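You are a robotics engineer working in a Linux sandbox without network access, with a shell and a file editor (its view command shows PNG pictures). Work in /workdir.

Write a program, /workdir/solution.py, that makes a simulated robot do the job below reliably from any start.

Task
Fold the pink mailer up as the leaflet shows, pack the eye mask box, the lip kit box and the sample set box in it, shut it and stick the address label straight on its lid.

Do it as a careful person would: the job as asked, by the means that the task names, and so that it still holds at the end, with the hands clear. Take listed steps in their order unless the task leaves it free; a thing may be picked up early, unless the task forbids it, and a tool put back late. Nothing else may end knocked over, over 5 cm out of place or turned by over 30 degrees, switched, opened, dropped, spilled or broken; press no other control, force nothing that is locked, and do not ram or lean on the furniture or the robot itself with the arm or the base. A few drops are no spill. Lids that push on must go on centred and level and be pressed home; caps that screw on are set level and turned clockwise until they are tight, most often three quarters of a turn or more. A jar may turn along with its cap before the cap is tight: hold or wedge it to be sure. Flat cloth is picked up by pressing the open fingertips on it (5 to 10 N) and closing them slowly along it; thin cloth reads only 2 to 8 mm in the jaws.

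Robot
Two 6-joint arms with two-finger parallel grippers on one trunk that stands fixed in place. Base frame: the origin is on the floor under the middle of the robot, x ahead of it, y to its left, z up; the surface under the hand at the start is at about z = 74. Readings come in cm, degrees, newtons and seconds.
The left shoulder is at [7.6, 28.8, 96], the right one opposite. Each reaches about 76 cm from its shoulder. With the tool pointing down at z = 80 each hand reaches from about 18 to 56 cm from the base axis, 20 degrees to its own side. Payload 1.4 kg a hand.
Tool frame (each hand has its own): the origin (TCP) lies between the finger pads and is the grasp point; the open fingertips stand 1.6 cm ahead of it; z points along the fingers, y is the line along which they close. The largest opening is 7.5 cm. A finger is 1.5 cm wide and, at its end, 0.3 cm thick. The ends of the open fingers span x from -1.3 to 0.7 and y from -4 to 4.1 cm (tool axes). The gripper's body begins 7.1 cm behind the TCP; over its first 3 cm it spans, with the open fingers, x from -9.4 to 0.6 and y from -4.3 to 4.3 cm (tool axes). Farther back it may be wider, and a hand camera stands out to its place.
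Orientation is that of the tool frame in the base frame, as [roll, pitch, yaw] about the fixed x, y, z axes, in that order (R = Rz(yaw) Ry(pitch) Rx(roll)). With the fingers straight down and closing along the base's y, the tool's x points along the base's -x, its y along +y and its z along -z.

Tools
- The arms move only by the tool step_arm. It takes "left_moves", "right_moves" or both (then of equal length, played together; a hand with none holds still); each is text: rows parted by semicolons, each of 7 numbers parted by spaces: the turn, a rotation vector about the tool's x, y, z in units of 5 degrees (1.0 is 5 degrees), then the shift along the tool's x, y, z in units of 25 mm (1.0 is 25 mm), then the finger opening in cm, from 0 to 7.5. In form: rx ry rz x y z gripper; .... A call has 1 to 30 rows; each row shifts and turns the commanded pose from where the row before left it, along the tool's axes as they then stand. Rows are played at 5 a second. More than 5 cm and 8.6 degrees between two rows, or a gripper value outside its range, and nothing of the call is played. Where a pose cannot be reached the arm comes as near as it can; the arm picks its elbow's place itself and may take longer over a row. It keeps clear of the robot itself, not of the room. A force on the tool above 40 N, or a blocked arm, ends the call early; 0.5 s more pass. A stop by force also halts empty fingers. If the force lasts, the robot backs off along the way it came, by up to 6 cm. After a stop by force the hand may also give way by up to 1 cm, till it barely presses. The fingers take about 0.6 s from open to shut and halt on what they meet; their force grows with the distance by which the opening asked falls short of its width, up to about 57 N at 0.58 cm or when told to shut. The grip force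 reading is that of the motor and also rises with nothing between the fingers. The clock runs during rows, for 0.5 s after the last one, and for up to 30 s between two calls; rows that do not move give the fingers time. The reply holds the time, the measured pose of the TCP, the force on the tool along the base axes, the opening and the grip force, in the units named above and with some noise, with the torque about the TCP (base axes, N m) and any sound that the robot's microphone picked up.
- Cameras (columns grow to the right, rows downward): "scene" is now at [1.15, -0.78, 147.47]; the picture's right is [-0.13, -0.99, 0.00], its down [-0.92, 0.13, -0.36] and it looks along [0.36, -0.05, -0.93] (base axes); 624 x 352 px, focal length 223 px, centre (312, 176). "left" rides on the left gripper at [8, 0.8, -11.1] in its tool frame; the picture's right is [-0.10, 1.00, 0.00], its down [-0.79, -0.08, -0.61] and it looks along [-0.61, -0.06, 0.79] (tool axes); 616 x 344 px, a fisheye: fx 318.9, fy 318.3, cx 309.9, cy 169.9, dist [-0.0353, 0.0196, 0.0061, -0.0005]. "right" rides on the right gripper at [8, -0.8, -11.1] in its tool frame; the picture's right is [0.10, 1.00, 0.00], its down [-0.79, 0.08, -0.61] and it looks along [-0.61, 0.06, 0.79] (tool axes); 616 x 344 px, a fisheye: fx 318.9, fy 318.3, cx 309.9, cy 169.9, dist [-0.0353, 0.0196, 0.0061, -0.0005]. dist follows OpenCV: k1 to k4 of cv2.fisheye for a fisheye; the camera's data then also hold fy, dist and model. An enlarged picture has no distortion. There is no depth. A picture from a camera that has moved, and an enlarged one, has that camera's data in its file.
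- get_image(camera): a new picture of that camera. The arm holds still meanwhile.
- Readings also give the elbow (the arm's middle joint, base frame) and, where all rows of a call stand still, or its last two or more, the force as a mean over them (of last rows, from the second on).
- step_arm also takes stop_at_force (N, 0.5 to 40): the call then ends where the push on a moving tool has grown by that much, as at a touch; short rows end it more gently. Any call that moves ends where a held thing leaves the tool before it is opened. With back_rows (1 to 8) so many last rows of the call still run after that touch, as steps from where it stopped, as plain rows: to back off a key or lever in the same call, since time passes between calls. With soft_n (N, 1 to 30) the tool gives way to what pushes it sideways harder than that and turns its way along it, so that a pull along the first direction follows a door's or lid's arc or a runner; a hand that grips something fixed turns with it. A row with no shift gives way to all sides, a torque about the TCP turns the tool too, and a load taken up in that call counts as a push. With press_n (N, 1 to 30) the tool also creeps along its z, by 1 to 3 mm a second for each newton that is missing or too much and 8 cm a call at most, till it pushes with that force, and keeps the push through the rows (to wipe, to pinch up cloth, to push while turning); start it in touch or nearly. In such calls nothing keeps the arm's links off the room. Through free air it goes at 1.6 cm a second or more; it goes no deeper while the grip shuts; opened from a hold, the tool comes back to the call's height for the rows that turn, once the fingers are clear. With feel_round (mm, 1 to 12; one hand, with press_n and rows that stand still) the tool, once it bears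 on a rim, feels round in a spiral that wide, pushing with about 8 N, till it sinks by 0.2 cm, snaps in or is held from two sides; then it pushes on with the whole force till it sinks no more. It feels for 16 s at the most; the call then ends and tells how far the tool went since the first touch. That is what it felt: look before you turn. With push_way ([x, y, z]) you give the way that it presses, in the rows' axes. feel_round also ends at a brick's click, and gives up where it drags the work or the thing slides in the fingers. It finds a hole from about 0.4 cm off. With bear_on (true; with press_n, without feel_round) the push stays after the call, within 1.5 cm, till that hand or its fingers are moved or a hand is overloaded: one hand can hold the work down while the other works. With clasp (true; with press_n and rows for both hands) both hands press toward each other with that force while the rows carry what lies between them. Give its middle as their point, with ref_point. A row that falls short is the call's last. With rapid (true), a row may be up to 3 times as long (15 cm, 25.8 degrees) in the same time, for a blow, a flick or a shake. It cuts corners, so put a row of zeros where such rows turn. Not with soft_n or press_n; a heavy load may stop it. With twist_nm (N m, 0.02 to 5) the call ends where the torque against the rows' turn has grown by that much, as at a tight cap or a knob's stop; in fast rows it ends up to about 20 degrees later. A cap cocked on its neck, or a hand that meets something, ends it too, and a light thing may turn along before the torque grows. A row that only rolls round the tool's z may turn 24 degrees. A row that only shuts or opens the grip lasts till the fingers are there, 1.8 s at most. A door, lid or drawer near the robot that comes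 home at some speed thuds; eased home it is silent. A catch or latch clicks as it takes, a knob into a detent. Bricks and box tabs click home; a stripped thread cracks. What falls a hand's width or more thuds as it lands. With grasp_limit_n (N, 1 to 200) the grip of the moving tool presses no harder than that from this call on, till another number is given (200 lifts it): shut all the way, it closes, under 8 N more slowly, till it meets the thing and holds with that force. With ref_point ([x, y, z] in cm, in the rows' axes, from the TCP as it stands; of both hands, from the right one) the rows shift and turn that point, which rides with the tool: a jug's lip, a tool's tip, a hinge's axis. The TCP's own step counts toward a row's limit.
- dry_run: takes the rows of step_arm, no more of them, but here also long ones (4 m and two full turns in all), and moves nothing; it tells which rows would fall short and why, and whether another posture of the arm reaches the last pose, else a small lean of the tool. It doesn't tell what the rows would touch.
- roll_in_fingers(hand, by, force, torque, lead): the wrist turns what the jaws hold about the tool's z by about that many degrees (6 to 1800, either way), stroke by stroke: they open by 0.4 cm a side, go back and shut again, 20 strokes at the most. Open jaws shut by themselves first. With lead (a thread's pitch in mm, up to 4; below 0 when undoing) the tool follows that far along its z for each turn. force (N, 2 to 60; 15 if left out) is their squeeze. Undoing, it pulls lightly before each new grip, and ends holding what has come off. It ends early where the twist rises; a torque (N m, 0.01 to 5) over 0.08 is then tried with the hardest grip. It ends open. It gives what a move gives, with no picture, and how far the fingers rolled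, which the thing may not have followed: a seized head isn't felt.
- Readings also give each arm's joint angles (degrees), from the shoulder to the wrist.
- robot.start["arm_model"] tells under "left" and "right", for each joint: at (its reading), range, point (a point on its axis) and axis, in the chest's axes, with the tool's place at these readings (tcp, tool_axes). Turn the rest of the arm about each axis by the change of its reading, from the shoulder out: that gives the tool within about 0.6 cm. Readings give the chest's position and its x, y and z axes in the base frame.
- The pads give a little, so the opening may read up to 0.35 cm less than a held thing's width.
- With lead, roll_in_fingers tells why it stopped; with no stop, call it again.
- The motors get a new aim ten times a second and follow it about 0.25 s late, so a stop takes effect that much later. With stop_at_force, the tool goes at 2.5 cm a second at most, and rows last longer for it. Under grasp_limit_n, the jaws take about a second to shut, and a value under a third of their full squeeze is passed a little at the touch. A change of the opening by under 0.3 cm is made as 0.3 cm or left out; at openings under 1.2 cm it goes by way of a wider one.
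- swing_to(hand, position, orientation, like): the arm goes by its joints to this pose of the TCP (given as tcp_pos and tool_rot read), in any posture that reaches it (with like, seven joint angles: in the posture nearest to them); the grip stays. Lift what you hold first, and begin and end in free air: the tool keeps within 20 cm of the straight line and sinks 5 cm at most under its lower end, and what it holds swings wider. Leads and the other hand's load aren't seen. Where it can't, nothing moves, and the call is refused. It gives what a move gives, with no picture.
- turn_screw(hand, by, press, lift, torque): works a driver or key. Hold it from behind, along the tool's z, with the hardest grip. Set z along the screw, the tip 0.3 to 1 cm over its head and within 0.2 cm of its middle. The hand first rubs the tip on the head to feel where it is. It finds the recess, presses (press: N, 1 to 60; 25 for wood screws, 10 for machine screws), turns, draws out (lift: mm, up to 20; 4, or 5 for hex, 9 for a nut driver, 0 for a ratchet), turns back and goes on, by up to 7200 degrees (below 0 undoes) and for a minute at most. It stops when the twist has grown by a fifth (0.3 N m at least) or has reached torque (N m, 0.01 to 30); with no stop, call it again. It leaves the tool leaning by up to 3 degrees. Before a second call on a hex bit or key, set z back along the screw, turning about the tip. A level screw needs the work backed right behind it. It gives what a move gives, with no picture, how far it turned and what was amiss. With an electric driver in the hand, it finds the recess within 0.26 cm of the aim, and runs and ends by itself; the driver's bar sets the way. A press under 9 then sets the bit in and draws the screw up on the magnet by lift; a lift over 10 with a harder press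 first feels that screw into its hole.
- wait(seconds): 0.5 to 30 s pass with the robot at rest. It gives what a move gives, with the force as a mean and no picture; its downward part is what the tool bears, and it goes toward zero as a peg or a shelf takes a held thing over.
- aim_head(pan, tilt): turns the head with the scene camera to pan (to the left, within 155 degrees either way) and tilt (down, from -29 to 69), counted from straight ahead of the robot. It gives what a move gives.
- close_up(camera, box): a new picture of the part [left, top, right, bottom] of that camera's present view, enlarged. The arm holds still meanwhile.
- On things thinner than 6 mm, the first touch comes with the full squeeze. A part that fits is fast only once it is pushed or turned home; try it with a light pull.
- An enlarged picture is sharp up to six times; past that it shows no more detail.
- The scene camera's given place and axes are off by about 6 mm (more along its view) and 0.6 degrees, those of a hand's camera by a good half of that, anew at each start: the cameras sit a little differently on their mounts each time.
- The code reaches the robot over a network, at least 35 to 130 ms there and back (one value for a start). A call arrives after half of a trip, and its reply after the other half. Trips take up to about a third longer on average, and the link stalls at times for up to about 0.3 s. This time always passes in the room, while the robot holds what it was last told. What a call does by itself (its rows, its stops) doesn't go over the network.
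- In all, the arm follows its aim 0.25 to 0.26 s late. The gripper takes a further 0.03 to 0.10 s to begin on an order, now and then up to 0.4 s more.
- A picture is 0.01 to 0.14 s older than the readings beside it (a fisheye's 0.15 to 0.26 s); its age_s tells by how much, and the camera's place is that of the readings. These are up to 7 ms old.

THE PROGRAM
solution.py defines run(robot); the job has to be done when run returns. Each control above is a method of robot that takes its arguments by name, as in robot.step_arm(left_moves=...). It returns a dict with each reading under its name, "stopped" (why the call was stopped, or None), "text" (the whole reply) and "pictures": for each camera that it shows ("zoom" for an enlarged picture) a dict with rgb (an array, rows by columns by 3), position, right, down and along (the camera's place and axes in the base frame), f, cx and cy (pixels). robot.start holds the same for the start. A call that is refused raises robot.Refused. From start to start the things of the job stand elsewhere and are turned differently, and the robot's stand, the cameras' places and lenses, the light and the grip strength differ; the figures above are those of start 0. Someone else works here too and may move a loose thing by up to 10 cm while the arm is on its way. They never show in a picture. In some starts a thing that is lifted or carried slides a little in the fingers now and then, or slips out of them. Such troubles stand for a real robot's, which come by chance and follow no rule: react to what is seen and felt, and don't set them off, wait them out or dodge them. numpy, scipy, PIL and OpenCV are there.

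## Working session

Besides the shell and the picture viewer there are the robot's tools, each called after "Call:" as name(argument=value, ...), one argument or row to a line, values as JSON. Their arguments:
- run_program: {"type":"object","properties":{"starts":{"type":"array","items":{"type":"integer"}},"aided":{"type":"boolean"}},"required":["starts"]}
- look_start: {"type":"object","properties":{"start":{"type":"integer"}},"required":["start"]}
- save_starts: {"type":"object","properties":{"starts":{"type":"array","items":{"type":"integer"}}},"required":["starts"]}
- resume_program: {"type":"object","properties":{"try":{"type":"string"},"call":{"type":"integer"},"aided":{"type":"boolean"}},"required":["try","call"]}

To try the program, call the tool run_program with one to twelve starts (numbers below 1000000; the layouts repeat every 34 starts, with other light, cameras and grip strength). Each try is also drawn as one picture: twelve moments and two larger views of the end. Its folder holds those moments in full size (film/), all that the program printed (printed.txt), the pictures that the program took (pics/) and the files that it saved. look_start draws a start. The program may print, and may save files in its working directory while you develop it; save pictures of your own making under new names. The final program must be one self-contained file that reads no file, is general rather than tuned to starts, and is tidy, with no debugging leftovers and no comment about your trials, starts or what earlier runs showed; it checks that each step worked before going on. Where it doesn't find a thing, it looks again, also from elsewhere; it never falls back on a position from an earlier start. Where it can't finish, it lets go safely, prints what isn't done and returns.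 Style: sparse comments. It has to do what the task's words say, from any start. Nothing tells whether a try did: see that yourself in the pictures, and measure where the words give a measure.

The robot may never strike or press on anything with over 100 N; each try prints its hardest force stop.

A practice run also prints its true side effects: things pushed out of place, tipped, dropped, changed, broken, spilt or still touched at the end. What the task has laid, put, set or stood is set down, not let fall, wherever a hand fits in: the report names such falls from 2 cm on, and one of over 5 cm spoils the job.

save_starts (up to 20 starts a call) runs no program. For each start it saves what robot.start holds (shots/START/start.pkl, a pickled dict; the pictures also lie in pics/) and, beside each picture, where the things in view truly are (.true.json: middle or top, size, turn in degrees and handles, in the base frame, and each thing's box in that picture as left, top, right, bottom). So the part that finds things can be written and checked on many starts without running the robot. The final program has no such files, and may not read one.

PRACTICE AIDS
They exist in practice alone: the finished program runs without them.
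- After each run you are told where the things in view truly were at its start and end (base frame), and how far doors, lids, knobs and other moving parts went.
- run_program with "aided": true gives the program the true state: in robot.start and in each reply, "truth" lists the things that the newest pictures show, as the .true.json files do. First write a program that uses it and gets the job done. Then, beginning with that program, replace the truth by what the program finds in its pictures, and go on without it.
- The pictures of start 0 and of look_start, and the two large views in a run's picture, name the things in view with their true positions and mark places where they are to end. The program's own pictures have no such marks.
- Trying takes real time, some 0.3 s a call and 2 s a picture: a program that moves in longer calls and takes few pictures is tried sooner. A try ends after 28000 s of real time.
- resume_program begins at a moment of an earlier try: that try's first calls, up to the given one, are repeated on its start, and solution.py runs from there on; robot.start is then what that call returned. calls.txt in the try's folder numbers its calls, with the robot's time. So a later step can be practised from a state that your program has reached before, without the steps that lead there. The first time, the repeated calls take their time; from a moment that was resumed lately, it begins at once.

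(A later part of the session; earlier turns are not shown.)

```bash
cd /workdir && cat src/a_geo.py src/b_arm.py
```

```text
"""Fold the pink mailer, pack the three boxes, shut it and stick on the label."""
import re
from collections import namedtuple

import cv2
import numpy as np
from scipy.spatial.transform import Rotation

TABLE = 74.0
HANDS = ("left", "right")
X, Y, Z = np.eye(3)
TIP = 1.6 * Z
TRUNK = np.array([16.4, 39.4, 87.5])
DOWN = np.diag([-1.0, 1.0, -1.0])


class Failed(Exception):
    """A step of the job could not be done."""


def V(*a):
    return np.array(a, float)


def unit(v):
    return np.asarray(v, float) / np.linalg.norm(v)


def cs(a):
    return np.cos(np.radians(a)), np.sin(np.radians(a))


def wrap(a, period=360.0):
    return (a + period / 2) % period - period / 2


def turn(v):
    return cv2.Rodrigues(np.radians(np.asarray(v, float)))[0]


def rotvec(R):
    return np.degrees(Rotation.from_matrix(R).as_rotvec())


def rx(a):
    return turn(a * X)


def ry(a):
    return turn(a * Y)


def rz(a):
    return turn(a * Z)


def ori(heading, tilt=0.0, roll=0.0):
    """Fingers tilted from straight down towards the heading, then rolled."""
    return rz(heading) @ ry(-tilt) @ DOWN @ rz(roll)


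def bearing(v):
    return float(np.degrees(np.arctan2(v[1], v[0])))


class Pose(namedtuple("Pose", "p R grip push free", defaults=(None, np.zeros(3), False))):
    """A pose of a hand. push: the force (N) of the fingertips; free: reached by the joints, not in a line."""

    def moved(self, shift):
        return self._replace(p=self.p + shift, push=np.zeros(3))

    def back(self, distance):
        return self.moved(-distance * self.R[:, 2])

    def opened(self, grip):
        return self._replace(grip=grip)

    def pushing(self, push):
        return self._replace(push=push)

    def freely(self):
        return self._replace(free=True)


def at(point, R, grip=None, finger=0, push=np.zeros(3)):
    """Pose with a fingertip (finger = +-1) or the middle of both tips at the point."""
    offset = TIP + (finger * grip / 2 * Y if finger else 0)
    return Pose(np.asarray(point, float) - R @ offset, R, grip, push)


def tool(along, closing):
    """Orientation with the fingers pointing along one direction and the tool's y nearest to the other."""
    z = unit(along)
    x = unit(np.cross(closing, z))
    return np.c_[x, np.cross(z, x), z]


class Arm:
    """Kinematics of one arm, with the errors between its readings and its true pose."""
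    USED = [0, 1, 3, 4, 5, 6]
    # joint zeros, mount of the arm, mount of the camera (degrees, cm)
    SPREAD = V(1.2, 1.2, 1.2, 1.8, 1.3, 2.2, .3, .3, .3, .6, .6, .05, .3, .3, .3, .25, .25, .25)
    SAG = V(0, 0.09, 0.15, 0.25, 0.45, 0)
    FRICTION = V(0.3, 0.7, 0.45, 0.45, 0.45, 0.35)
    STIFFNESS = V(1.4, 1.4, 1.4, 0.175, 0.175, 0.175)

    def __init__(self, name, start):
        model, chest = start["arm_model"][name], V(*start["chest position"])
        self.name = name
        self.side = 1 if name == "left" else -1
        self.zero = np.array(model["at"])[self.USED]
        self.limits = np.array(model["range"])[self.USED]
        self.points = np.array(model["point"])[self.USED] + chest
        self.axes = np.array([unit(model["axis"][i]) for i in self.USED])
        self.tcp = model["tcp"] + chest
        u, _, vt = np.linalg.svd(np.array(model["tool_axes"]).T)
        self.tool = u @ vt
        self.error = np.zeros(len(self.SPREAD))
        self.q = self.zero.copy()
        self.read(start)
        self.sync(self.read_p, self.read_R)
        self.grip = float(np.clip(self.opening, 0, 7.5))

    def forward(self, q):
        R, t, points, axes = np.eye(3), np.zeros(3), [], []
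        for axis, point, angle in zip(self.axes, self.points, q - self.zero):
            points.append(R @ point + t)
            axes.append(R @ axis)
            Q = turn(axis * angle)
            t = t + R @ (point - Q @ point)
            R = R @ Q
        return R @ self.tcp + t, R @ self.tool, np.array(points), np.array(axes)

    def inverse(self, p, R, q=None, margin=0.0):
        """Joint angles for a pose and how far they miss it."""
        if q is None:
            heading = self.axes[0, 2] * bearing(p - 24 * R[:, 2] - self.points[0])
            q = V(heading, 35, 110, 20, 90, 0)
        for _ in range(40):
            p1, R1, points, axes = self.forward(q)
            miss = np.r_[p - p1, 20 * cv2.Rodrigues(R @ R1.T)[0].ravel()]
            if np.linalg.norm(miss) < 0.005:
                break
            J = np.r_[np.cross(axes, p1 - points).T, 20 * axes.T]
            step = np.degrees(np.linalg.solve(J.T @ J + 0.3 * np.eye(6), J.T @ miss))
            step *= min(1, 20 / np.abs(step).max())
            q = np.clip(q + step, self.limits[:, 0] + margin, self.limits[:, 1] - margin)
            q[2] = max(q[2], 12)
        return q, float(np.linalg.norm(miss))

    def sag(self, q):
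        p, R, points, axes = self.forward(q)
        masses = ((points[1:3].mean(0), 2, 0.9), (points[2:4].mean(0), 3, 1.2),
                  (points[4], 4, 0.4), (p - 11 * R[:, 2], 6, 0.9))
        torque = np.zeros(6)
        for centre, joints, kg in masses:
            torque[:joints] -= 0.098 * kg * np.cross(axes, centre - points)[:joints, 2]
        return self.SAG * (torque - V(0, 7, 0, 0, 0, 0))

    def true_pose(self, q, error=None):
        e = self.error if error is None else error
        p, R = self.forward(q + e[:6] + self.sag(q))[:2]
        Q = turn(e[9:12])
        return self.points[0] + e[6:9] + Q @ (p - self.points[0]), Q @ R

    def joints_for(self, pose, near=None):
        """Joint readings at which the hand truly has this pose, and by how much it falls short."""
        e, Q = self.error, turn(self.error[9:12])
        p = self.points[0] + Q.T @ (pose.p - self.points[0] - e[6:9])
        q, miss = self.inverse(p, Q.T @ pose.R, None if near is None else near + e[:6], -5.0)
        q = q - e[:6] - self.sag(q)
        return q, miss + np.maximum(0, np.maximum(self.limits[:, 0] + 1.5 - q, q - self.limits[:, 1] + 1.5)).sum()

    def reaches(self, poses):
        q = None
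        for pose in poses:
            q, miss = self.joints_for(pose, q)
            if miss > 0.1:
                return False
        return True

    def links(self, q):
        """Spheres (centres, radii) along the forearm, the wrist, the hand, its fingers and its camera."""
        p, R, points, _ = self.forward(q)
        hand = p + V((-3.8, 0, -18.4), (-4.4, 0, -9), (-3, 0, -5), TIP, (0, 0, -14), (8.5, 0, -12)) @ R.T
        ends = ((points[2], 6.0, points[3], 6.0), (points[3], 4.7, points[4], 4.7), (hand[0], 4.3, hand[1], 5.3),
                (hand[2], 3.0, hand[3], 0.0), (hand[4], 1.5, hand[5], 1.5))
        spheres = np.vstack([np.linspace(np.r_[a, r], np.r_[b, s], 7) for a, r, b, s in ends])
        return spheres[:, :3], spheres[:, 3]

    def gap(self, q, other, other_q):
        (a, r), (b, s) = self.links(q), other.links(other_q)
        return (np.linalg.norm(a[:, None] - b, axis=2) - r[:, None] - s).min()

    def room(self, q):
        """How far the arm stays from the trunk, the table and the ends of its joints' ranges."""
        centres, radii = self.links(q)
        beyond = np.abs(centres) - TRUNK
        trunk = np.linalg.norm(np.maximum(beyond, 0), axis=1) + np.minimum(beyond.max(1), 0) - radii
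        table = (centres[:, 2] - radii - TABLE)[np.r_[0:21, 28:35]]
        return min(trunk.min(), table.min(), np.minimum(q - self.limits[:, 0], self.limits[:, 1] - q).min() / 3)

    def rate(self, poses):
        """The least room along the poses (below zero where they are out of reach), and the joints at each."""
        q, worst, joints = None, np.inf, []
        for pose in poses:
            q, miss = self.joints_for(pose, q)
            worst = min(worst, self.room(q) - miss)
            joints.append(q)
        return worst, joints

    def read(self, reply):
        self.read_p = V(*reply[self.name + "_tcp_pos"])
        self.read_R = Rotation.from_euler("xyz", reply[self.name + "_tool_rot"], degrees=True).as_matrix()
        self.q = self.inverse(self.read_p, self.read_R, np.array(reply[self.name + "_joint angles"])[self.USED], -5.0)[0]
        self.opening = reply[self.name + "_opening"]
        self.force = V(*reply[self.name + "_contact_force"])

    def sync(self, p, R):
        self.sent = (p, R)
        self.aim = self.inverse(p, R, self.q, -5.0)[0]
        self.lead, self.push = np.zeros(6), np.zeros(3)

    @property
    def pose(self):
        return Pose(*self.true_pose(self.q), self.opening)

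    @property
    def goal(self):
        return Pose(*self.true_pose(self.aim), self.grip, self.push)

    def tip(self, finger=0):
        p, R, opening = self.pose[:3]
        return p + R @ (TIP + finger * opening / 2 * Y)

    def counts(self, way, speed, spin):
        """How many steps each leg of the way takes."""
        legs = zip([self.goal, *way], way)
        return [int(np.ceil(max(np.linalg.norm(b.p - a.p) / speed, np.linalg.norm(rotvec(a.R.T @ b.R)) / spin,
                                np.linalg.norm(b.push - a.push) / 3.5, 0.5) - 0.02)) for a, b in legs]

    def plan(self, way, counts):
        """Evenly spaced steps along the way: joint readings, opening and push."""
        last, q, out = self.goal, self.aim, []
        for pose, count in zip(way, counts):
            pose = pose._replace(grip=last.grip) if pose.grip is None else pose
            if pose.free:
                out += self.travel(q, last.grip, pose)
                last, q = pose, out[-1][0]
                continue
            swing = rotvec(last.R.T @ pose.R)
            for k in np.arange(1, count + 1) / count:
                q, miss = self.joints_for(Pose(last.p + k * (pose.p - last.p), last.R @ turn(k * swing)), q)
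                if miss > 3.0:
                    raise Failed(f"the {self.name} hand cannot reach {np.round(pose.p)}")
                out.append((np.clip(q, self.limits[:, 0] + 1.5, self.limits[:, 1] - 1.5),
                            last.grip + k * (pose.grip - last.grip), last.push + k * (pose.push - last.push)))
            last = pose
        return out

    def travel(self, q, grip, pose):
        """Steps that take the joints straight from q to the pose."""
        end, miss = self.joints_for(pose)
        if miss > 3.0:
            raise Failed(f"the {self.name} hand cannot reach {np.round(pose.p)}")
        end = np.clip(end, self.limits[:, 0] + 1.5, self.limits[:, 1] - 1.5)
        hands = [self.forward(q + k * (end - q))[:2] for k in np.linspace(0, 1, 9)]
        fastest = max(max(np.linalg.norm(b[0] - a[0]) / 3.6, np.linalg.norm(rotvec(a[1].T @ b[1])) / 6.5)
                      for a, b in zip(hands, hands[1:]))
        count = int(8 * fastest) + 1
        return [(q + k * (end - q), grip + k * (pose.grip - grip), np.zeros(3)) for k in np.arange(1, count + 1) / count]

    def rows(self, steps):
        """Rows for step_arm; each joint is led by its friction and by the push that it has to give."""
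        out = []
        for q, grip, push in steps:
            p, R, points, axes = self.forward(q)
            torque = np.cross(axes, p + R @ TIP - points) / 100 @ np.c_[push, self.push]
            give, before = (torque / self.STIFFNESS[:, None]).T
            self.lead = np.clip(self.lead + 4 * (q - self.aim) + give - before, -self.FRICTION, self.FRICTION)
            p, R = self.forward(np.clip(q + self.lead + give, self.limits[:, 0] + 0.5, self.limits[:, 1] - 0.5))[:2]
            p0, R0 = self.sent
            swing, shift = rotvec(R0.T @ R), R0.T @ (p - p0)
            part = 1 / max(1, np.linalg.norm(swing) / 8.5, np.linalg.norm(shift) / 4.9)
            p, R = p0 + part * R0 @ shift, R0 @ turn(part * swing)
            row = np.r_[part * swing / 5, part * shift / 2.5, np.clip(grip, 0, 7.5)]
            out.append(" ".join(f"{x:.4f}" for x in row))
            self.sent, self.aim, self.grip, self.push = (p, R), q, grip, push
        return "; ".join(out)


class Rig:
    """The robot, moved and read in true coordinates."""
    HEAD_SPREAD = V(.45, .45, .7, .45, .45, .45)

    def __init__(self, robot):
        self.robot = robot
        self.left, self.right = (Arm(name, robot.start) for name in HANDS)
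        self.arms = {"left": self.left, "right": self.right}
        self.head_error = np.zeros(6)
        self.scene = robot.start["pictures"]["scene"]
        self.reply = robot.start

    def call(self, name, **args):
        self.reply = getattr(self.robot, name)(**args)
        for arm in self.arms.values():
            if arm.name + "_tcp_pos" in self.reply:
                arm.read(self.reply)
        return self.reply

    def move(self, ways, speed=3.0, spin=6.5, together=False, **options):
        """Play the ways {arm: [poses]}; speed in cm and spin in degrees a row. together: pose for pose in step."""
        counts = {arm: arm.counts(way, speed, spin) for arm, way in ways.items()}
        if together:
            counts = dict.fromkeys(ways, np.max(list(counts.values()), 0))
        plans = {arm: arm.plan(way, counts[arm]) for arm, way in ways.items()}
        count, done, self.heard = max(map(len, plans.values())), 0, ""
        plans = {arm: steps + steps[-1:] * (count - len(steps)) for arm, steps in plans.items()}
        while done < count:
            rows = {arm.name + "_moves": arm.rows(steps[done:done + 30]) for arm, steps in plans.items()}
            reply = self.call("step_arm", **rows, **options)
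            self.heard += reply["text"]
            if not reply["stopped"] and "out of reach" not in reply["text"]:
                done += 30
                continue
            for arm in plans:
                arm.sync(arm.read_p, arm.read_R)
            slip = re.search(r"row (\d+)[^:]*: the held thing left", reply["text"])
            if not slip:
                return False
            done += max(int(slip[1]) - 1, 1)
        return True

    def go(self, arm, *way, **options):
        return self.move({arm: way}, **options)

    def swing(self, arm, pose):
        q = arm.joints_for(pose)[0]
        p, R = arm.forward(q)[:2]
        self.call("swing_to", hand=arm.name, position=p.tolist(), like=np.insert(q, 2, 0).tolist(),
                  orientation=Rotation.from_matrix(R).as_euler("xyz", degrees=True).tolist())
        arm.sync(p, R)

    def hand_view(self, arm):
        return View(self.call("get_image", camera=arm.name)["pictures"][arm.name], self, arm)

    def scene_view(self, centre=None, half=None):
        """The whole scene, or an enlargement that spans half (cm) to each side of the centre."""
        if centre is None:
            self.scene = self.call("get_image", camera="scene")["pictures"]["scene"]
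            return View(self.scene, self)
        whole = View(self.scene, self)
        reach = self.scene["f"] * half / ((centre - whole.eye) @ whole.axes[2]) * whole.size / whole.size[0]
        middle = np.clip(whole.px(centre), reach, whole.size - reach)
        box = np.r_[middle - reach, middle + reach].astype(int).tolist()
        return View(self.call("close_up", camera="scene", box=box)["pictures"]["zoom"], self)
```

```bash
cd /workdir && cat src/c_view.py src/d_model.py src/e_fit.py src/f_job.py
```

```text
class View:
    """A picture with its camera's corrected pose."""

    def __init__(self, pic, rig, arm=None):
        self.pic, self.rig, self.arm = pic, rig, arm
        self.rgb = cv2.GaussianBlur(pic["rgb"].astype(np.float32), (0, 0), 0.8) + 6
        self.light = np.log(self.rgb[..., 1])
        self.red = np.log(self.rgb[..., 0]) - self.light
        self.blue = np.log(self.rgb[..., 2]) - self.light
        self.size = V(*self.rgb.shape[1::-1])
        self.given = V(*pic["position"]), np.array([pic["right"], pic["down"], pic["along"]], float)
        if arm:
            self.q, self.opening = arm.q, arm.opening
            self.mount = (self.given[0] - arm.read_p) @ arm.read_R, self.given[1] @ arm.read_R
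        self.place()

    def pose(self, error):
        if not self.arm:
            eye, axes = self.given
            return eye + error[:3] @ axes, turn(error[3:]).T @ axes
        p, R = self.arm.true_pose(self.q, error)
        return p + R @ (self.mount[0] + error[12:15]), self.mount[1] @ turn(error[15:]).T @ R.T

    def place(self, error=None, slip=np.zeros(6)):
        """Set the camera's pose from the calibration and a small slip of this one picture."""
        if error is None:
            error = self.arm.error if self.arm else self.rig.head_error
        eye, axes = self.pose(error)
        self.eye, self.axes = eye + slip[:3], axes @ turn(slip[3:]).T

    def pose_jacobian(self, error):
        eye, axes = self.pose(error)
        moved = [self.pose(error + 0.1 * e) for e in np.eye(len(error))]
        return np.array([np.r_[p - eye, rotvec(a.T @ axes)] for p, a in moved]).T / 0.1

    def px(self, points):
        d, pic = (np.asarray(points, float) - self.eye) @ self.axes.T, self.pic
        if pic.get("model") == "fisheye":
            r = np.hypot(d[..., 0], d[..., 1]) + 1e-9
            t = np.arctan2(r, d[..., 2])
            scale = t * np.polyval(np.r_[pic["dist"][::-1], 1], t * t) / r
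        else:
            scale = 1 / np.maximum(d[..., 2], 1e-3)
        return d[..., :2] * scale[..., None] * (pic["f"], pic.get("fy", pic["f"])) + (pic["cx"] - 0.5, pic["cy"] - 0.5)

    def rays(self, px):
        pic = self.pic
        d = (np.asarray(px, float) + 0.5 - (pic["cx"], pic["cy"])) / (pic["f"], pic.get("fy", pic["f"]))
        depth = np.ones(d.shape[:-1])
        if pic.get("model") == "fisheye":
            r = t = np.linalg.norm(d, axis=-1) + 1e-9
            for _ in range(6):
                t = r / np.polyval(np.r_[pic["dist"][::-1], 1], t * t)
            depth = r / np.tan(t)
        return np.concatenate([d, depth[..., None]], -1) @ self.axes

    def on_level(self, px, z):
        rays = self.rays(px)
        return self.eye + rays * ((z - self.eye[2]) / np.minimum(rays[..., 2:], -1e-6))

    def sees(self, points, border=3):
        px = self.px(points)
        ahead = (points - self.eye) @ self.axes[2] > 2
        return ahead & (px > border).all(-1) & (px < self.size - 1 - border).all(-1)

    def sample(self, image, px):
        px = px.astype(np.float32)
        return cv2.remap(image, px[..., 0], px[..., 1], cv2.INTER_LINEAR, borderMode=cv2.BORDER_REPLICATE)

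    def gradient(self, points, normal):
        """How the picture's coordinate along each normal grows as the point moves."""
        return np.stack([((self.px(points + 0.01 * e) - self.px(points - 0.01 * e)) * normal).sum(-1) / 0.02
                         for e in np.eye(3)], -1)


# The blank in flat coordinates: u along the floor, v towards the lid, z up from the table.
CARD = 0.3
WALL = 6.3


def _panels():
    ear = [(8.98, 6.25), (14.1, 6.25), (14.42, 6.6), (14.42, 10.4), (12.0, 11.72), (8.98, 11.98)]
    wing = [(8.18, 12.4), (9.3, 12.7), (10.4, 13.35), (11.5, 14.35), (12.5, 15.7), (13.5, 17.3),
            (13.5, 21.25), (8.18, 23.0)]
    tuck = [(7.72, 23.64), (7.72, 27.3), (7.55, 28.1), (7.1, 28.75), (6.5, 29.17), (5.7, 29.32)]

    def flip(outline, a, b=1):
        return [(a * u, b * v) for u, v in outline]

    def both(outline):
        return outline + flip(outline, -1)[::-1]

    # name: parent, point on the crease, its axis, outline
    out = {"floor": (None, (0, 0), (1, 0), both([(9.33, -5.9), (9.33, 5.9)])),
           "front": ("floor", (0, -5.9), (-1, 0),
                     both([(9.0, -5.9), (9.0, -12.12), (1.05, -12.12), (0.85, -11.5), (0.35, -11.1)])),
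           "back": ("floor", (0, 5.9), (1, 0), both([(9.0, 5.9), (9.0, 12.19)])),
           "lid": ("back", (0, 12.19), (1, 0), both([(8.18, 12.19), (8.18, 23.64)])),
           "tuck": ("lid", (0, 23.64), (1, 0), both(tuck))}
    for side, k in (("R", 1), ("L", -1)):
        for name, parent, u, outline in (
                ("outer", "floor", 9.33, [(9.33, -6.0), (15.63, -6.0), (15.63, 6.0), (9.33, 6.0)]),
                ("top", "outer" + side, 15.63, [(15.63, -5.6), (16.31, -5.6), (16.31, 5.6), (15.63, 5.6)]),
                ("inner", "top" + side, 16.31, [(16.31, -5.6), (22.42, -5.3), (22.42, 5.3), (16.31, 5.6)]),
                ("earF", "front", 8.98, flip(ear, 1, -1)), ("earB", "back", 8.98, ear), ("wing", "lid", 8.18, wing)):
            out[name + side] = (parent, (u * k, 0), (0, -k), flip(outline, k))
    return out


PANELS = _panels()
NAMES = list(PANELS)


def _carries():
    """carries[i, j]: the crease of panel i moves panel j."""
    out = np.eye(len(NAMES), dtype=bool)
    for j, name in enumerate(NAMES[1:], 1):
        out[:, j] |= out[:, NAMES.index(PANELS[name][0])]
    return out


def _layout():
    ids = np.full((1000, 1000), -1, np.int8)
    for i, name in enumerate(NAMES):
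        mask = np.zeros(ids.shape, np.uint8)
        cv2.fillPoly(mask, [np.round((np.array(PANELS[name][3]) + (25, 15)) * 320).astype(np.int32)], 1, shift=4)
        ids[mask > 0] = i
    return ids


CARRIES = _carries()
LAYOUT = _layout()


def panel_at(uv):
    cell = np.clip(np.round((uv + (25, 15)) * 20), 0, 999).astype(int)
    return LAYOUT[cell[..., 1], cell[..., 0]]


def _edge_samples(step=0.6):
    """Rows of: panel, u, v, outward direction, the panel across the crease or -1."""
    rows = []
    for i, name in enumerate(NAMES):
        outline = np.array(PANELS[name][3])
        for a, b in zip(outline, np.roll(outline, -1, 0)):
            count = max(1, int(np.linalg.norm(b - a) / step))
            normal = unit([(b - a)[1], (a - b)[0]])
            for t in (np.arange(count) + 0.5) / count:
                p = a + (b - a) * t
                out = normal if panel_at(p - 0.15 * normal) == i else -normal
                other = int(panel_at(p + 0.12 * out))
                joined = other >= 0 and (PANELS[NAMES[other]][0] == name or PANELS[name][0] == NAMES[other])
                rows.append((i, *p, *out, other if joined else -1))
    return np.array(rows)


EDGES = _edge_samples()


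class Mailer:
    """Pose of the mailer's floor and the angles of its creases."""

    def __init__(self, R, t, angles=None):
        self.R, self.t = R, np.array(t, float)
        self.angles = {**dict.fromkeys(NAMES[1:], 0.0), **(angles or {})}
        frames = {"floor": (self.R, self.t)}
        self.pivots, self.axes = np.zeros((2, len(NAMES), 3))
        for i, name in enumerate(NAMES[1:], 1):
            parent, point, axis, _ = PANELS[name]
            pivot, Q = V(*point, CARD / 2), turn(V(*axis, 0) * self.angles[name])
            R, t = frames[parent]
            frames[name] = R @ Q, t + R @ (pivot - Q @ pivot)
            self.pivots[i], self.axes[i] = R @ pivot + t, R @ V(*axis, 0)
        self.Rs, self.ts = (np.array(part) for part in zip(*frames.values()))

    @classmethod
    def lying(cls, x, y, yaw, angles=None):
        return cls(rz(yaw), V(x, y, TABLE), angles)

    def __call__(self, u, v, z=0.0):
        return self.t + self.R @ V(u, v, z)

    def __getitem__(self, crease):
        return self.angles[crease]

    def local(self, points):
        return (np.asarray(points) - self.t) @ self.R

    @property
    def yaw(self):
        return bearing(self.R[:, 0])

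    def bent(self, **angles):
        return Mailer(self.R, self.t, {**self.angles, **angles})

    def on(self, panel, u, v, z=CARD / 2):
        i = NAMES.index(panel)
        return self.Rs[i] @ V(u, v, z) + self.ts[i]

    def first_hit(self, eye, points, skip=None):
        """Along the rays from the eye through the points: the nearest panel and its range (1 at the point)."""
        start = np.einsum("kji,kj->ki", self.Rs, eye - self.ts)
        way = (points - eye) @ self.Rs
        reach = (CARD / 2 - start[:, None, 2]) / np.where(np.abs(way[..., 2]) < 1e-6, 1e-6, way[..., 2])
        hit = panel_at(start[:, None, :2] + reach[..., None] * way[..., :2]) == np.arange(len(NAMES))[:, None]
        if skip is not None:
            hit[skip, np.arange(len(points))] = False
        reach = np.where(hit & (reach > 0), reach, np.inf)
        best = reach.min(0)
        return np.where(np.isfinite(best), reach.argmin(0), -1), best


Matches = namedtuple("Matches", "panel points normal offset scale tried")


def edge_matches(view, m, reach):
    """The model's visible edges and how far from them (px) the picture shows them, within reach (cm)."""
    k = EDGES[:, 0].astype(int)
    Rs, ts = m.Rs[k], m.ts[k]
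    facing = np.sign(((view.eye - ts) * Rs[:, :, 2]).sum(1))
    points = np.einsum("nij,nj->ni", Rs, np.c_[EDGES[:, 1:3], CARD / 2 * (1 + facing)]) + ts
    outward = np.einsum("nij,nj->ni", Rs[:, :, :2], EDGES[:, 3:5])
    sight = points - view.eye
    dist = np.linalg.norm(sight, axis=1)
    across = np.cross(sight, np.cross(outward, Rs[:, :, 2]))
    across *= (np.sign((across * outward).sum(1)) / (np.linalg.norm(across, axis=1) + 1e-9))[:, None]
    ok = view.sees(points) & (np.abs((Rs[:, :, 2] * sight).sum(1)) > 0.12 * dist)
    ok &= m.first_hit(view.eye, points - 0.15 * outward, k)[1] > 1 - 0.25 / dist
    ok &= np.maximum(*[m.first_hit(view.eye, points + s * across, k)[0] for s in (0.35, 0.7)]) < 0
    if not ok.any():
        return None
    k, points, across, dist = k[ok], points[ok], across[ok], dist[ok]
    px = view.px(points)
    along = view.px(points + 0.1 * np.cross(outward, Rs[:, :, 2])[ok]) - px
    normal = along[:, ::-1] * (1, -1) / (np.linalg.norm(along, axis=1)[:, None] + 1e-9)
    normal *= np.sign((normal * (view.px(points + 0.1 * across) - px)).sum(1))[:, None]
    scale = view.pic["f"] / dist
    span = np.clip(reach * scale, 2.5, 45)[:, None]
    steps = np.arange(-int(span.max()) - 6, int(span.max()) + 7)
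    line = px[:, None] + steps[None, :, None] * normal[:, None]
    red, light = view.sample(view.red, line), view.sample(view.light, line)
    inside = (line > 0).all(2) & (line < view.size - 1).all(2)
    s = steps[4:-4]
    slope = red[:, 3:-5] - red[:, 5:-3]
    good = (red[:, :-8] - red[:, 8:] > 0.14) & (np.abs(light[:, :-8] - light[:, 8:]) < 0.45)
    good &= (np.abs(s) <= span) & inside[:, :-8] & inside[:, 8:]
    score = np.where(good, slope * np.exp(-0.5 * (s / span) ** 2), 0)
    row, j = np.arange(len(k)), np.clip(score.argmax(1), 1, len(s) - 2)
    a, b, c = slope[row, j - 1], slope[row, j], slope[row, j + 1]
    found = (score[row, j] > 0.03) & (b >= a) & (b >= c)
    offset = s[j] + np.clip(0.5 * (a - c) / np.minimum(a - 2 * b + c, -1e-6), -0.5, 0.5)
    return Matches(k[found], points[found], normal[found], offset[found], scale[found], len(k))


def fingertip(view, k):
    """Where a hand's camera shows the end of an open finger against the pink card, or None."""
    p, R = view.arm.true_pose(view.q)
    x, y = np.round(view.px(p + R @ V(0.6, k * 3.9, 1.62))).astype(int) - 28
    patch = cv2.resize(view.rgb[y:y + 56, x:x + 56, 0], None, fx=4, fy=4, interpolation=cv2.INTER_CUBIC)
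    finger, ground = np.percentile(patch[-24:], 15), np.median(patch[:40])
    if np.percentile(view.red[y:y + 20, x + 8:x + 48], 5) < 0.15:
        return None
    count, labels, stats, _ = cv2.connectedComponentsWithStats((patch < (finger + ground) / 2).astype(np.uint8))
    if count < 2 or ground < 1.7 * finger:
        return None
    rows, columns = np.nonzero(labels == 1 + stats[1:, cv2.CC_STAT_AREA].argmax())
    top = rows.min()
    end = columns[rows < top + 12]
    around = patch[max(0, top - 40):max(1, top - 12), max(0, end.min() - 24):end.max() + 24]
    if top < 30 or rows.max() < len(patch) - 1 or np.ptp(end) > 48 or around.min() < 0.8 * ground:
        return None
    return V(x, y) + (V(end.mean(), top) - 1.5) / 4


def calibrate_camera(arm, views):
    """Fit the hand camera's mount to the fingertips: the arm's errors and their information matrix."""
    info = np.diag(arm.SPREAD ** -2.0)
    seen = {k: [px for px in (fingertip(view, k) for view in views) if px is not None] for k in (-1, 1)}
    seen = {k: np.median(px, 0) for k, px in seen.items() if px}
    if not seen:
        return arm.error, info

    def misses(error):
        views[0].place(error)
        p, R = arm.true_pose(views[0].q, error)
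        return np.concatenate([views[0].px(p + R @ V(0.6, k * 3.9, 1.62)) - px for k, px in seen.items()])

    miss = misses(arm.error)
    J = np.stack([misses(arm.error + 0.1 * e) - miss for e in np.eye(len(info))], 1) / 0.1
    info = info + J.T @ J
    return arm.error - np.linalg.solve(info, J.T @ miss), info


Fit = namedtuple("Fit", "mailer share count spread")


def fit_mailer(views, start, shift=1.5, spin=4.0, free=None, priors=None, lift=0.0,
               reaches=(2.5, 1.8, 1.2, 0.8, 0.5, 0.35)):
    """Fit the mailer's pose and its free creases {name: spread} to the views.

    With priors {arm or None: (mean, information)}, the calibration of those cameras is fitted too.
    """
    free, priors = free or {}, priors or {}
    creases = [NAMES.index(name) for name in free]
    slips = [V(.1, .1, .1, .2, .2, .2) if view.arm else V(.03, .03, .03, .02, .02, .02) for view in views]
    spread = np.r_[shift, shift, 0.03 + lift, 0.1 + 4 * lift, 0.1 + 4 * lift, spin, list(free.values()), np.concatenate(slips)]
    own, first, blocks = 6 + len(free), len(spread), {}
    for key, (mean, _) in priors.items():
        blocks[key], first = slice(first, first + len(mean)), first + len(mean)
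    info, x = np.zeros((first, first)), np.zeros(first)
    info[:len(spread), :len(spread)] = np.diag(spread ** -2.0)
    for key, block in blocks.items():
        info[block, block] = priors[key][1]
    camera = [view.pose_jacobian(priors[view.arm][0]) if view.arm in priors else None for view in views]

    def state():
        for i, view in enumerate(views):
            error = priors[view.arm][0] + x[blocks[view.arm]] if view.arm in priors else None
            view.place(error, x[own + 6 * i:own + 6 * i + 6])
        angles = {name: start[name] + change for name, change in zip(free, x[6:])}
        return Mailer(turn(x[3:6]) @ start.R, start.t + x[:3], {**start.angles, **angles})

    for reach in reaches:
        m, rows, offsets, scales, tried = state(), [], [], [], 0
        for i, view in enumerate(views):
            e = edge_matches(view, m, reach)
            if not e or not len(e.panel):
                continue
            g = view.gradient(e.points, e.normal)
            J = np.zeros((len(g), len(x)))
            J[:, :6] = np.c_[g, np.radians(np.cross(e.points - m.t, g))]
            for j, c in enumerate(creases):
                J[:, 6 + j] = np.radians(np.cross(e.points - m.pivots[c], g) @ m.axes[c]) * CARRIES[c, e.panel]
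            J[:, own + 6 * i:own + 6 * i + 6] = moved = -np.c_[g, np.radians(np.cross(e.points - view.eye, g))]
            if camera[i] is not None:
                J[:, blocks[view.arm]] = moved @ camera[i]
            rows.append(J)
            offsets.append(e.offset)
            scales.append(e.scale)
            tried += e.tried
        if not rows:
            return Fit(start, 0.0, 0, dict(free))
        J, offset, scale = np.vstack(rows), np.concatenate(offsets), np.concatenate(scales)
        step = np.zeros(len(x))
        for _ in range(6):
            weight = 1 / (1 + ((offset - J @ step) / np.maximum(0.35 * reach * scale, 1.2)) ** 2) ** 2
            weight /= 1.5 ** 2 + (0.12 * scale) ** 2
            H = J.T @ (J * weight[:, None]) + info
            step = np.linalg.solve(H, J.T @ (weight * offset) - info @ x)
        x += step
    m = state()
    for key, block in blocks.items():
        if key:
            key.error = priors[key][0] + x[block]
        else:
            views[0].rig.head_error = priors[key][0] + x[block]
    close = int((np.abs(offset - J @ step) < np.maximum(1.5, 0.15 * scale)).sum())
    return Fit(m, close / tried, close, dict(zip(free, np.sqrt(np.diag(np.linalg.inv(H)))[6:])))


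class Plan:
    """The view warped onto a level plane, as seen from straight above."""

    def __init__(self, view, z, x_range, y_range, step):
        xs, ys = np.arange(*x_range, step), np.arange(*y_range, step)
        self.origin, self.step = V(xs[0], ys[0]), step
        self.points = np.stack([*np.meshgrid(xs, ys), np.full((len(ys), len(xs)), z)], -1)
        self.seen = view.sees(self.points, 1)
        px = view.px(self.points)
        self.red, self.blue, self.light = (view.sample(image, px) for image in (view.red, view.blue, view.light))

    def xy(self, cell):
        return self.origin + self.step * np.asarray(cell, float)


def table_colour(view):
    plan = Plan(view, TABLE, (25, 60), (-45, 30), 1.0)
    grey = plan.seen & (np.abs(plan.red) < 0.2) & (np.abs(plan.blue) < 0.25) & (plan.light > 4.2)
    return [np.median(image[grey]) for image in (plan.red, plan.blue, plan.light)]


def find_blank(view):
    """Coarse pose of the flat blank and the share of it that shows pink."""
    plan = Plan(view, TABLE + CARD, (-10, 100), (-65, 70), 0.5)
    red, blue, light = table_colour(view)
    pink = plan.seen & (plan.red - red > 0.2) & (plan.red - red < 0.9) & (plan.blue - blue > -0.08)
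    bare = plan.seen & ~pink & (plan.light > light - 0.5)
    evidence = pink.astype(np.float32) - bare
    grid = np.stack(np.meshgrid(*[np.arange(-31, 31.1, 0.5)] * 2), -1)
    best = (-np.inf,)
    for yaw in range(-180, 180, 3):
        shape = (panel_at(grid @ rz(yaw)[:2, :2]) >= 0).astype(np.float32)
        _, score, _, cell = cv2.minMaxLoc(cv2.matchTemplate(evidence, shape, cv2.TM_CCORR))
        best = max(best, (score / shape.sum(), *(plan.xy(cell) + 31), yaw))
    return Mailer.lying(*best[1:]), best[0]


class Job:
    def __init__(self, robot):
        self.rig = Rig(robot)
        self.left, self.right = self.rig.left, self.rig.right
        self.m = None

    def park_pose(self, arm):
        return at(V(27, 33 * arm.side, 97), ori(0), 7.5).freely()

    def park(self, *arms):
        self.rig.move({arm: [self.park_pose(arm)] for arm in arms})

    def survey(self):
        """Find the blank and calibrate both arms and all cameras against it."""
        rig = self.rig
        self.park(self.left, self.right)
        rig.call("aim_head", pan=0, tilt=62)
        whole = rig.scene_view()
        m, score = find_blank(whole)
        if score < 0.6:
            raise Failed("the flat mailer was not found")
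        m = fit_mailer([whole], m).mailer
        views = [whole, rig.scene_view(m(0, 7), 42)]
        priors = {None: (np.zeros(6), np.diag(rig.HEAD_SPREAD ** -2.0))}
        for arm in (self.right, self.left):
            own = []
            for heading, tilt, roll, height in ((15, 10, 0, 15), (75, 12, 0, 10), (45, 30, 55, 9)):
                R = ori(-arm.side * heading, tilt, -arm.side * roll)
                sight = R @ unit(V(-7.4, 0, 12.7))
                spots = sorted((m(u, v) for u, v in ((0, 0), (0, 6), (0, 12), (0, 18), (10, 0), (-10, 0))),
                               key=lambda p: np.linalg.norm(p[:2] - (45, 0)))
                poses = [at(p + sight * height / sight[2], R, 7.5) for p in spots]
                pose = next((p for p in poses if (p.p - 18 * R[:, 2])[0] > 21 and arm.reaches([p])), None)
                if pose:
                    rig.go(arm, pose, pose)
                    own.append(rig.hand_view(arm))
            self.park(arm)
            priors[arm] = calibrate_camera(arm, own)
            views += own
        fit = fit_mailer(views, m, priors=priors)
        if fit.share < 0.4:
            raise Failed("the cameras do not agree on the mailer's place")
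        self.m = fit.mailer
```

```bash
cd /workdir && cat dev/dbg.py dev/lib.py dev/e.py dev/dry.py dev/mk.sh dev/last.sh dev/env.py; ls runs/043_start4 runs/043_start4/pics; cat runs/043_start4/calls.txt | tail -30
```

```text
import pickle, json, time
np.set_printoptions(suppress=True,linewidth=200,precision=2)
TRUE={"front wall":"front","back wall":"back","lid":"lid","tuck flap":"tuck"}
for s_,k_ in (("left","L"),("right","R")):
    for a_,b_ in (("outer wall","outer"),("wall top","top"),("inner wall","inner"),("front ear","earF"),("back ear","earB"),("lid wing","wing")): TRUE[s_+" "+a_]=b_+k_
def things(r):
    t=r.get("truth") or []
    return t.get("things",[]) if isinstance(t,dict) else t
def truth(r):
    out={}
    for t in things(r):
        if "now" in t and t["name"][12:] in TRUE: out[TRUE[t["name"][12:]]]=t["now"]
        if t["name"]=="pink mailer": out["M"]=(t["centre"],t["yaw"],t["tilt"])
    return out
def draw(view,m,color=(0,255,0),im=None):
    if im is None: im=np.ascontiguousarray(view.pic["rgb"][:,:,::-1]).copy()
    for i,n in enumerate(NAMES):
        poly=np.array(PANELS[n][3]); pts=np.concatenate([np.linspace(a,b,8) for a,b in zip(poly,np.roll(poly,-1,0))])
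        P=np.c_[pts,np.full(len(pts),0.15)]@m.Rs[i].T+m.ts[i]
        if ((P-view.eye)@view.axes[2]).min()<0.5: continue
        cv2.polylines(im,[np.round(view.px(P)*8).astype(np.int32)],True,color,1,cv2.LINE_AA,3)
    return im
def sheet(ims,cols,name,size=(624,352)):
    ims=[cv2.resize(i,size,interpolation=cv2.INTER_AREA) for i in ims]; ims+=[ims[0]*0]*(-len(ims)%cols)
    cv2.imwrite(name,np.vstack([np.hstack(ims[i:i+cols]) for i in range(0,len(ims),cols)]))
class Fake:
    def __init__(s,start): s.start=start
def save(job,name):
    r=job.rig
    pickle.dump(dict(head=r.head_error,scene={k:v for k,v in r.scene.items()},m=(job.m.R,job.m.t,job.m.angles),
        arms={h:{k:v for k,v in a.__dict__.items()} for h,a in r.arms.items()},
        extra={k:v for k,v in job.__dict__.items() if k not in('rig','left','right','m')}),open(name+".pkl","wb"))
    print("SAVED",name,"after call",NCALL[0],"t",r.reply.get("time_s"))
def restore(robot,path):
    d=pickle.load(open(path,"rb")); job=Job.__new__(Job); r=job.rig=Rig.__new__(Rig)
    r.robot=robot; r.head_error=d["head"]; r.scene=d["scene"]; r.reply=robot.start; r.arms={}
    for h,s in d["arms"].items():
        a=r.arms[h]=Arm.__new__(Arm); a.push=np.zeros(3); a.__dict__.update(s); setattr(r,h,a); setattr(job,h,a)
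    job.m=Mailer(*d["m"]); job.__dict__.update(d["extra"]); return job
NCALL=[0]
_call=Rig.call
STD=("time_s","left_","right_","left joints","right joints","chest","head pan")
def _logged(self,name,**a):
    r=_call(self,name,**a); NCALL[0]+=1
    for l in r["text"].split("\n"):
        if l and not l.startswith(STD) and name!="get_image" and name!="close_up": print("   NOTE",NCALL[0],l[:300])
    return r
Rig.call=_logged
def tell(job,arm,tag="",finger=0):
    g=arm.goal; off=TIP+finger*g.grip/2*Y
    print(f"{tag} [{NCALL[0]}] {arm.name} tip",job.m.local(arm.tip(finger)),"goal",job.m.local(g.p+g.R@off),"F",arm.force@job.m.R,"dq",arm.q-arm.aim,"open",arm.opening)
def see(job,tag="",uvz=(0,5,3),half=32):
    v=job.rig.scene_view(job.m(*uvz),half); t=truth(job.rig.reply)
    print("SEE",NCALL[0],tag,{k:x for k,x in t.items() if k=="M" or abs(x)>0.8}); return v
def peek(job,arm,tag=""):
    v=job.rig.hand_view(arm); t=truth(job.rig.reply)
    print("PEEK",NCALL[0],tag,{k:x for k,x in t.items() if k=="M" or abs(x)>0.8}); return v

def closeup(job,arm,finger,tag=""):
    p,R,g=arm.pose[:3]; c=V(310,140)+V(finger*g/2*21.7,0)
    job.rig.call("close_up",camera=arm.name,box=[int(c[0]-80),int(c[1]-45),int(c[0]+80),int(c[1]+45)]); t=truth(job.rig.reply)
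    print("CLOSE",NCALL[0],tag,{k:x for k,x in t.items() if k=="M" or abs(x)>0.8})
def micro(job,arm,finger,tag="",half=28):
    p,R,g=arm.pose[:3]; c=V(310,150)+V(finger*g/2*21.7,0)
    job.rig.call("close_up",camera=arm.name,box=[int(c[0]-half),int(c[1]-half),int(c[0]+half),int(c[1]+half)]); t=truth(job.rig.reply)
    print("MICRO",NCALL[0],tag,{k:x for k,x in t.items() if k=="M" or abs(x)>0.3})
def scoop_way(E,d,r,R,f,top,g=3.0):
    """E: point of the edge on the table, d inward"""
    H=E+r*d+0.15*Z
    def arc(a,rr=r,force=2.5,grip=g):
        c,s=cs(a); out=-c*d+s*Z
        return at(H+rr*out,R,grip,f,-force*out)
    return H,arc
def scoop_tool(d,tilt,f,lean=0):
    c,s=cs(tilt); n=d*c+Z*s
    return turn(n*lean)@tool(d*s-Z*c,-f*n)
def carried(pose,Q,centre,shift=np.zeros(3)):
    return pose._replace(p=centre+shift+Q@(pose.p-centre),R=Q@pose.R)
def refit(job,m,free,tag="",uvz=(0,3,4),half=34,shift=1.0,spin=3.0,lift=0,more=()):
    job.m=m; v=see(job,tag,uvz,half); fit=fit_mailer([v,*more],m,shift,spin,free,lift=lift); job.m=fit.mailer
    print("   FIT",fit.mailer.t,round(fit.mailer.yaw,1),"tilt",round(np.degrees(np.arccos(fit.mailer.R[2,2]))),{k:(round(fit.mailer[k]),float(round(fit.spread[k],1))) for k in free},round(fit.share,2),fit.count)
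    cv2.imwrite(f"fit{NCALL[0]:03d}.png",draw(v,fit.mailer)); return fit.mailer
def ear_pose(m,ear,r,lean,grip,finger=0,h=3.0,sense=1):
    """fingers in the ear's plane, tips r from its crease"""
    k=1 if ear[-1]=="R" else -1; w=1 if ear[3]=="B" else -1
    i=NAMES.index(ear); R=m.Rs[i]; c,s=cs(lean)
    return at(m.on(ear,k*(8.98+r),w*(5.9+h)),tool(R@V(-k*c,-w*s,0),k*w*sense*R[:,2]),grip,finger)
def wall_pose(m,th,grip,u=-4.5,r=3.8,lean=30,off=0,finger=0):
    """fingers along the front wall, tips r from its crease; u<0: left hand"""
    mm=m.bent(front=th); R=mm.Rs[NAMES.index("front")]; c,s=cs(lean); k=-np.sign(u)
    return at(mm.on("front",u,-5.9-r,0.15+off),tool(R@V(k*s,c,0),k*R[:,2]),grip,finger)
def pitched(m,a,**ang):
    """front end raised by a about the back crease"""
    Q=turn(-a*m.R[:,0]); c=m(0,5.9,0); return Mailer(Q@m.R,c+Q@(m.t-c),{**m.angles,**ang})
def between(a,b,t): return Mailer.lying(*(a.t+t*(b.t-a.t))[:2],a.yaw+t*wrap(b.yaw-a.yaw))
def side_tool(m,k,tilt,lean):
    """closing in the u-z plane, pointing inward by tilt and to the lid by lean; +y finger is the inner one for k=1"""
    c,s=cs(tilt); cl,sl=cs(lean)
    return tool(m.R@V(-k*s*cl,sl,-c*cl),m.R@V(-c,0,k*s))
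def rolled(m,k,a,shift=np.zeros(3)):
    """floor tilted by a about the crease of side k"""
    Q=turn(k*a*m.R[:,1]); c=m(9.33*k,0,0); return Mailer(Q@m.R,c+shift+Q@(m.t-c),m.angles)
def roll_way(m,k=1,v=-0.5):
    """(u,z of the inner fingertip's pad edge, opening, tilt, lean)"""
    pts=[(19.5,1.2,0,52,10),(18.5,4.5,0,52,12),(16.5,8.0,0,50,15),(13.5,10.2,0,42,18),(10.2,11.0,2,28,22),(7.8,10.8,4,15,25),(5.8,9.6,6,5,25),(4.6,8.0,7,0,25),(4.3,6.4,7,0,25),
         (4.6,4.8,6.2,0,25),(5.5,3.4,4.6,0,25),(6.8,2.5,3.0,0,25),(7.9,2.2,1.8,0,25)]
    return [at(m(k*u,v,z),side_tool(m,k,t,l),g,k) for u,z,g,t,l in pts]
def run(robot):
    job=restore(robot,"/workdir/runs/040_start4/rolled.pkl"); NCALL[0]=116; rig=job.rig; m=job.m
    L,Rt=job.left,job.right
    rig.go(L,L.goal.moved(-2.2*Z),speed=1); see(job,"down",uvz=(6,0,3),half=20)
    def P(u,z,g): return at(m(u,0,z),side_tool(m,1,0,25),g,1)
    rig.call("wait",seconds=10); see(job,"wait",uvz=(6,0,3),half=20)
    rig.go(Rt,P(5.0,4.0,4.8),P(5.2,3.0,4.4),P(6.2,2.6,3.2),speed=1); tell(job,Rt,"again",1); see(job,uvz=(6,0,3),half=20)
    for g in (2.2,1.2,0):
        rig.go(Rt,P(9.3-g,2.6,g),P(9.3-g,2.6,g),P(9.3-g,2.6,g)); tell(job,Rt,g,1); print(rig.reply["right_gripper_force"]); peek(job,Rt)
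        rig.call("wait",seconds=8); tell(job,Rt,g,1); peek(job,Rt)
# offline dry run of solution.py's run() with a kinematic fake robot (no pictures)
import sys,pickle,re
src=open('/workdir/solution.py').read(); exec(src)
class Dry:
    def __init__(s): s.start=pickle.load(open('/workdir/shots/4/start.pkl','rb'))
def _call(self,name,**a):
    NCALL[0]+=1
    for arm in self.arms.values(): arm.q=arm.aim.copy(); arm.opening=arm.grip; arm.read_p,arm.read_R=arm.forward(arm.q)[:2]
    self.reply=dict(stopped=None,text="",time_s=0,right_gripper_force=0,left_gripper_force=0); return self.reply
Rig.call=_call
_plan=Arm.plan
def plan(self,way,counts):
    out=_plan(self,way,counts)
    q=np.array([o[0] for o in out]); mg=np.minimum(q-self.limits[:,0],self.limits[:,1]-q).min(0)
    rm=[self.room(qq) for qq in q]
    if min(rm)<1.0: print("  WARN call",NCALL[0]+1,self.name,"room",round(min(rm),1),"step",np.argmin(rm),"/",len(rm),"joint margin",mg.round())
    return out
Arm.plan=plan
_move=Rig.move
def move(self,ways,speed=3.0,spin=6.5,**o):
    cn={a:a.counts(w,speed,spin) for a,w in ways.items()}
    if o.get("together"): cn=dict.fromkeys(ways,np.max(list(cn.values()),0))
    pl={a:[s[0] for s in _plan(a,ways[a],cn[a])] if a in ways else [a.aim] for a in (self.left,self.right)}
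    l,r=pl[self.left],pl[self.right]
    g=min(self.left.gap(l[min(i,len(l)-1)],self.right,r[min(i,len(r)-1)]) for i in range(max(len(l),len(r))))
    if g<2: print("  GAP call",NCALL[0]+1,round(g,1))
    return _move(self,ways,speed,spin,**o)
Rig.move=move
see=peek=closeup=micro=lambda *a,**k:NCALL.__setitem__(0,NCALL[0]+1)
tell=save=body=lambda *a,**k:None
def refit(job,m,*a,**k): NCALL[0]+=1; job.m=m; return m
run(Dry()); print("dry ok",NCALL[0])
#!/bin/bash
cd /workdir; cat src/[a-y]_*.py dev/dbg.py dev/lib.py "$@" > solution.py; python -c "import ast;ast.parse(open('/workdir/solution.py').read())"
#!/bin/bash
# usage: last.sh cols scale from [to]  -> montage of newest run's pictures from index
cd /workdir; r=${RUN:-$(ls -d runs/* | tail -1)}; f=$(ls $r/pics/*.png | grep -v /000_ | sed -n "${3:-1},${4:-\$}p"); python dev/mont.py m1.png $1 $2 $f; echo $r $(echo $f | wc -w)
import glob
for f in sorted(glob.glob('/workdir/src/[a-y]_*.py')): exec(open(f).read())
exec(open('/workdir/dev/dbg.py').read())
def fresh(s=21): return Job(Fake(pickle.load(open(f'/workdir/shots/{s}/start.pkl','rb'))))
runs/043_start4:
calls.txt
film
film.png
pics
printed.txt
solution.py

runs/043_start4/pics:
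148_zoom.json
148_zoom.png
150_zoom.json
150_zoom.png
152_zoom.json
152_zoom.png
154_zoom.json
154_zoom.png
157_right.json
157_right.png
160_right.json
160_right.png
162_right.json
162_right.png
164_right.json
164_right.png
166_right.json
166_right.png
168_right.json
168_right.png
106 364.6 s get_image
107 364.7 s close_up
108 366.2 s step_arm
109 366.2 s get_image
110 366.4 s close_up
111 367.6 s step_arm
112 367.7 s get_image
113 367.8 s close_up
114 368.8 s step_arm
115 368.9 s get_image
116 369.0 s close_up
117 370.2 s step_arm
118 370.3 s close_up
119 380.9 s wait
120 381.0 s close_up
121 382.6 s step_arm
122 382.7 s close_up
123 383.9 s step_arm
124 384.8 s step_arm
125 384.9 s get_image
126 393.5 s wait
127 393.6 s get_image
128 394.8 s step_arm
129 394.9 s get_image
130 403.5 s wait
131 403.6 s get_image
132 404.8 s step_arm
133 404.9 s get_image
134 413.4 s wait
135 413.5 s get_image
```

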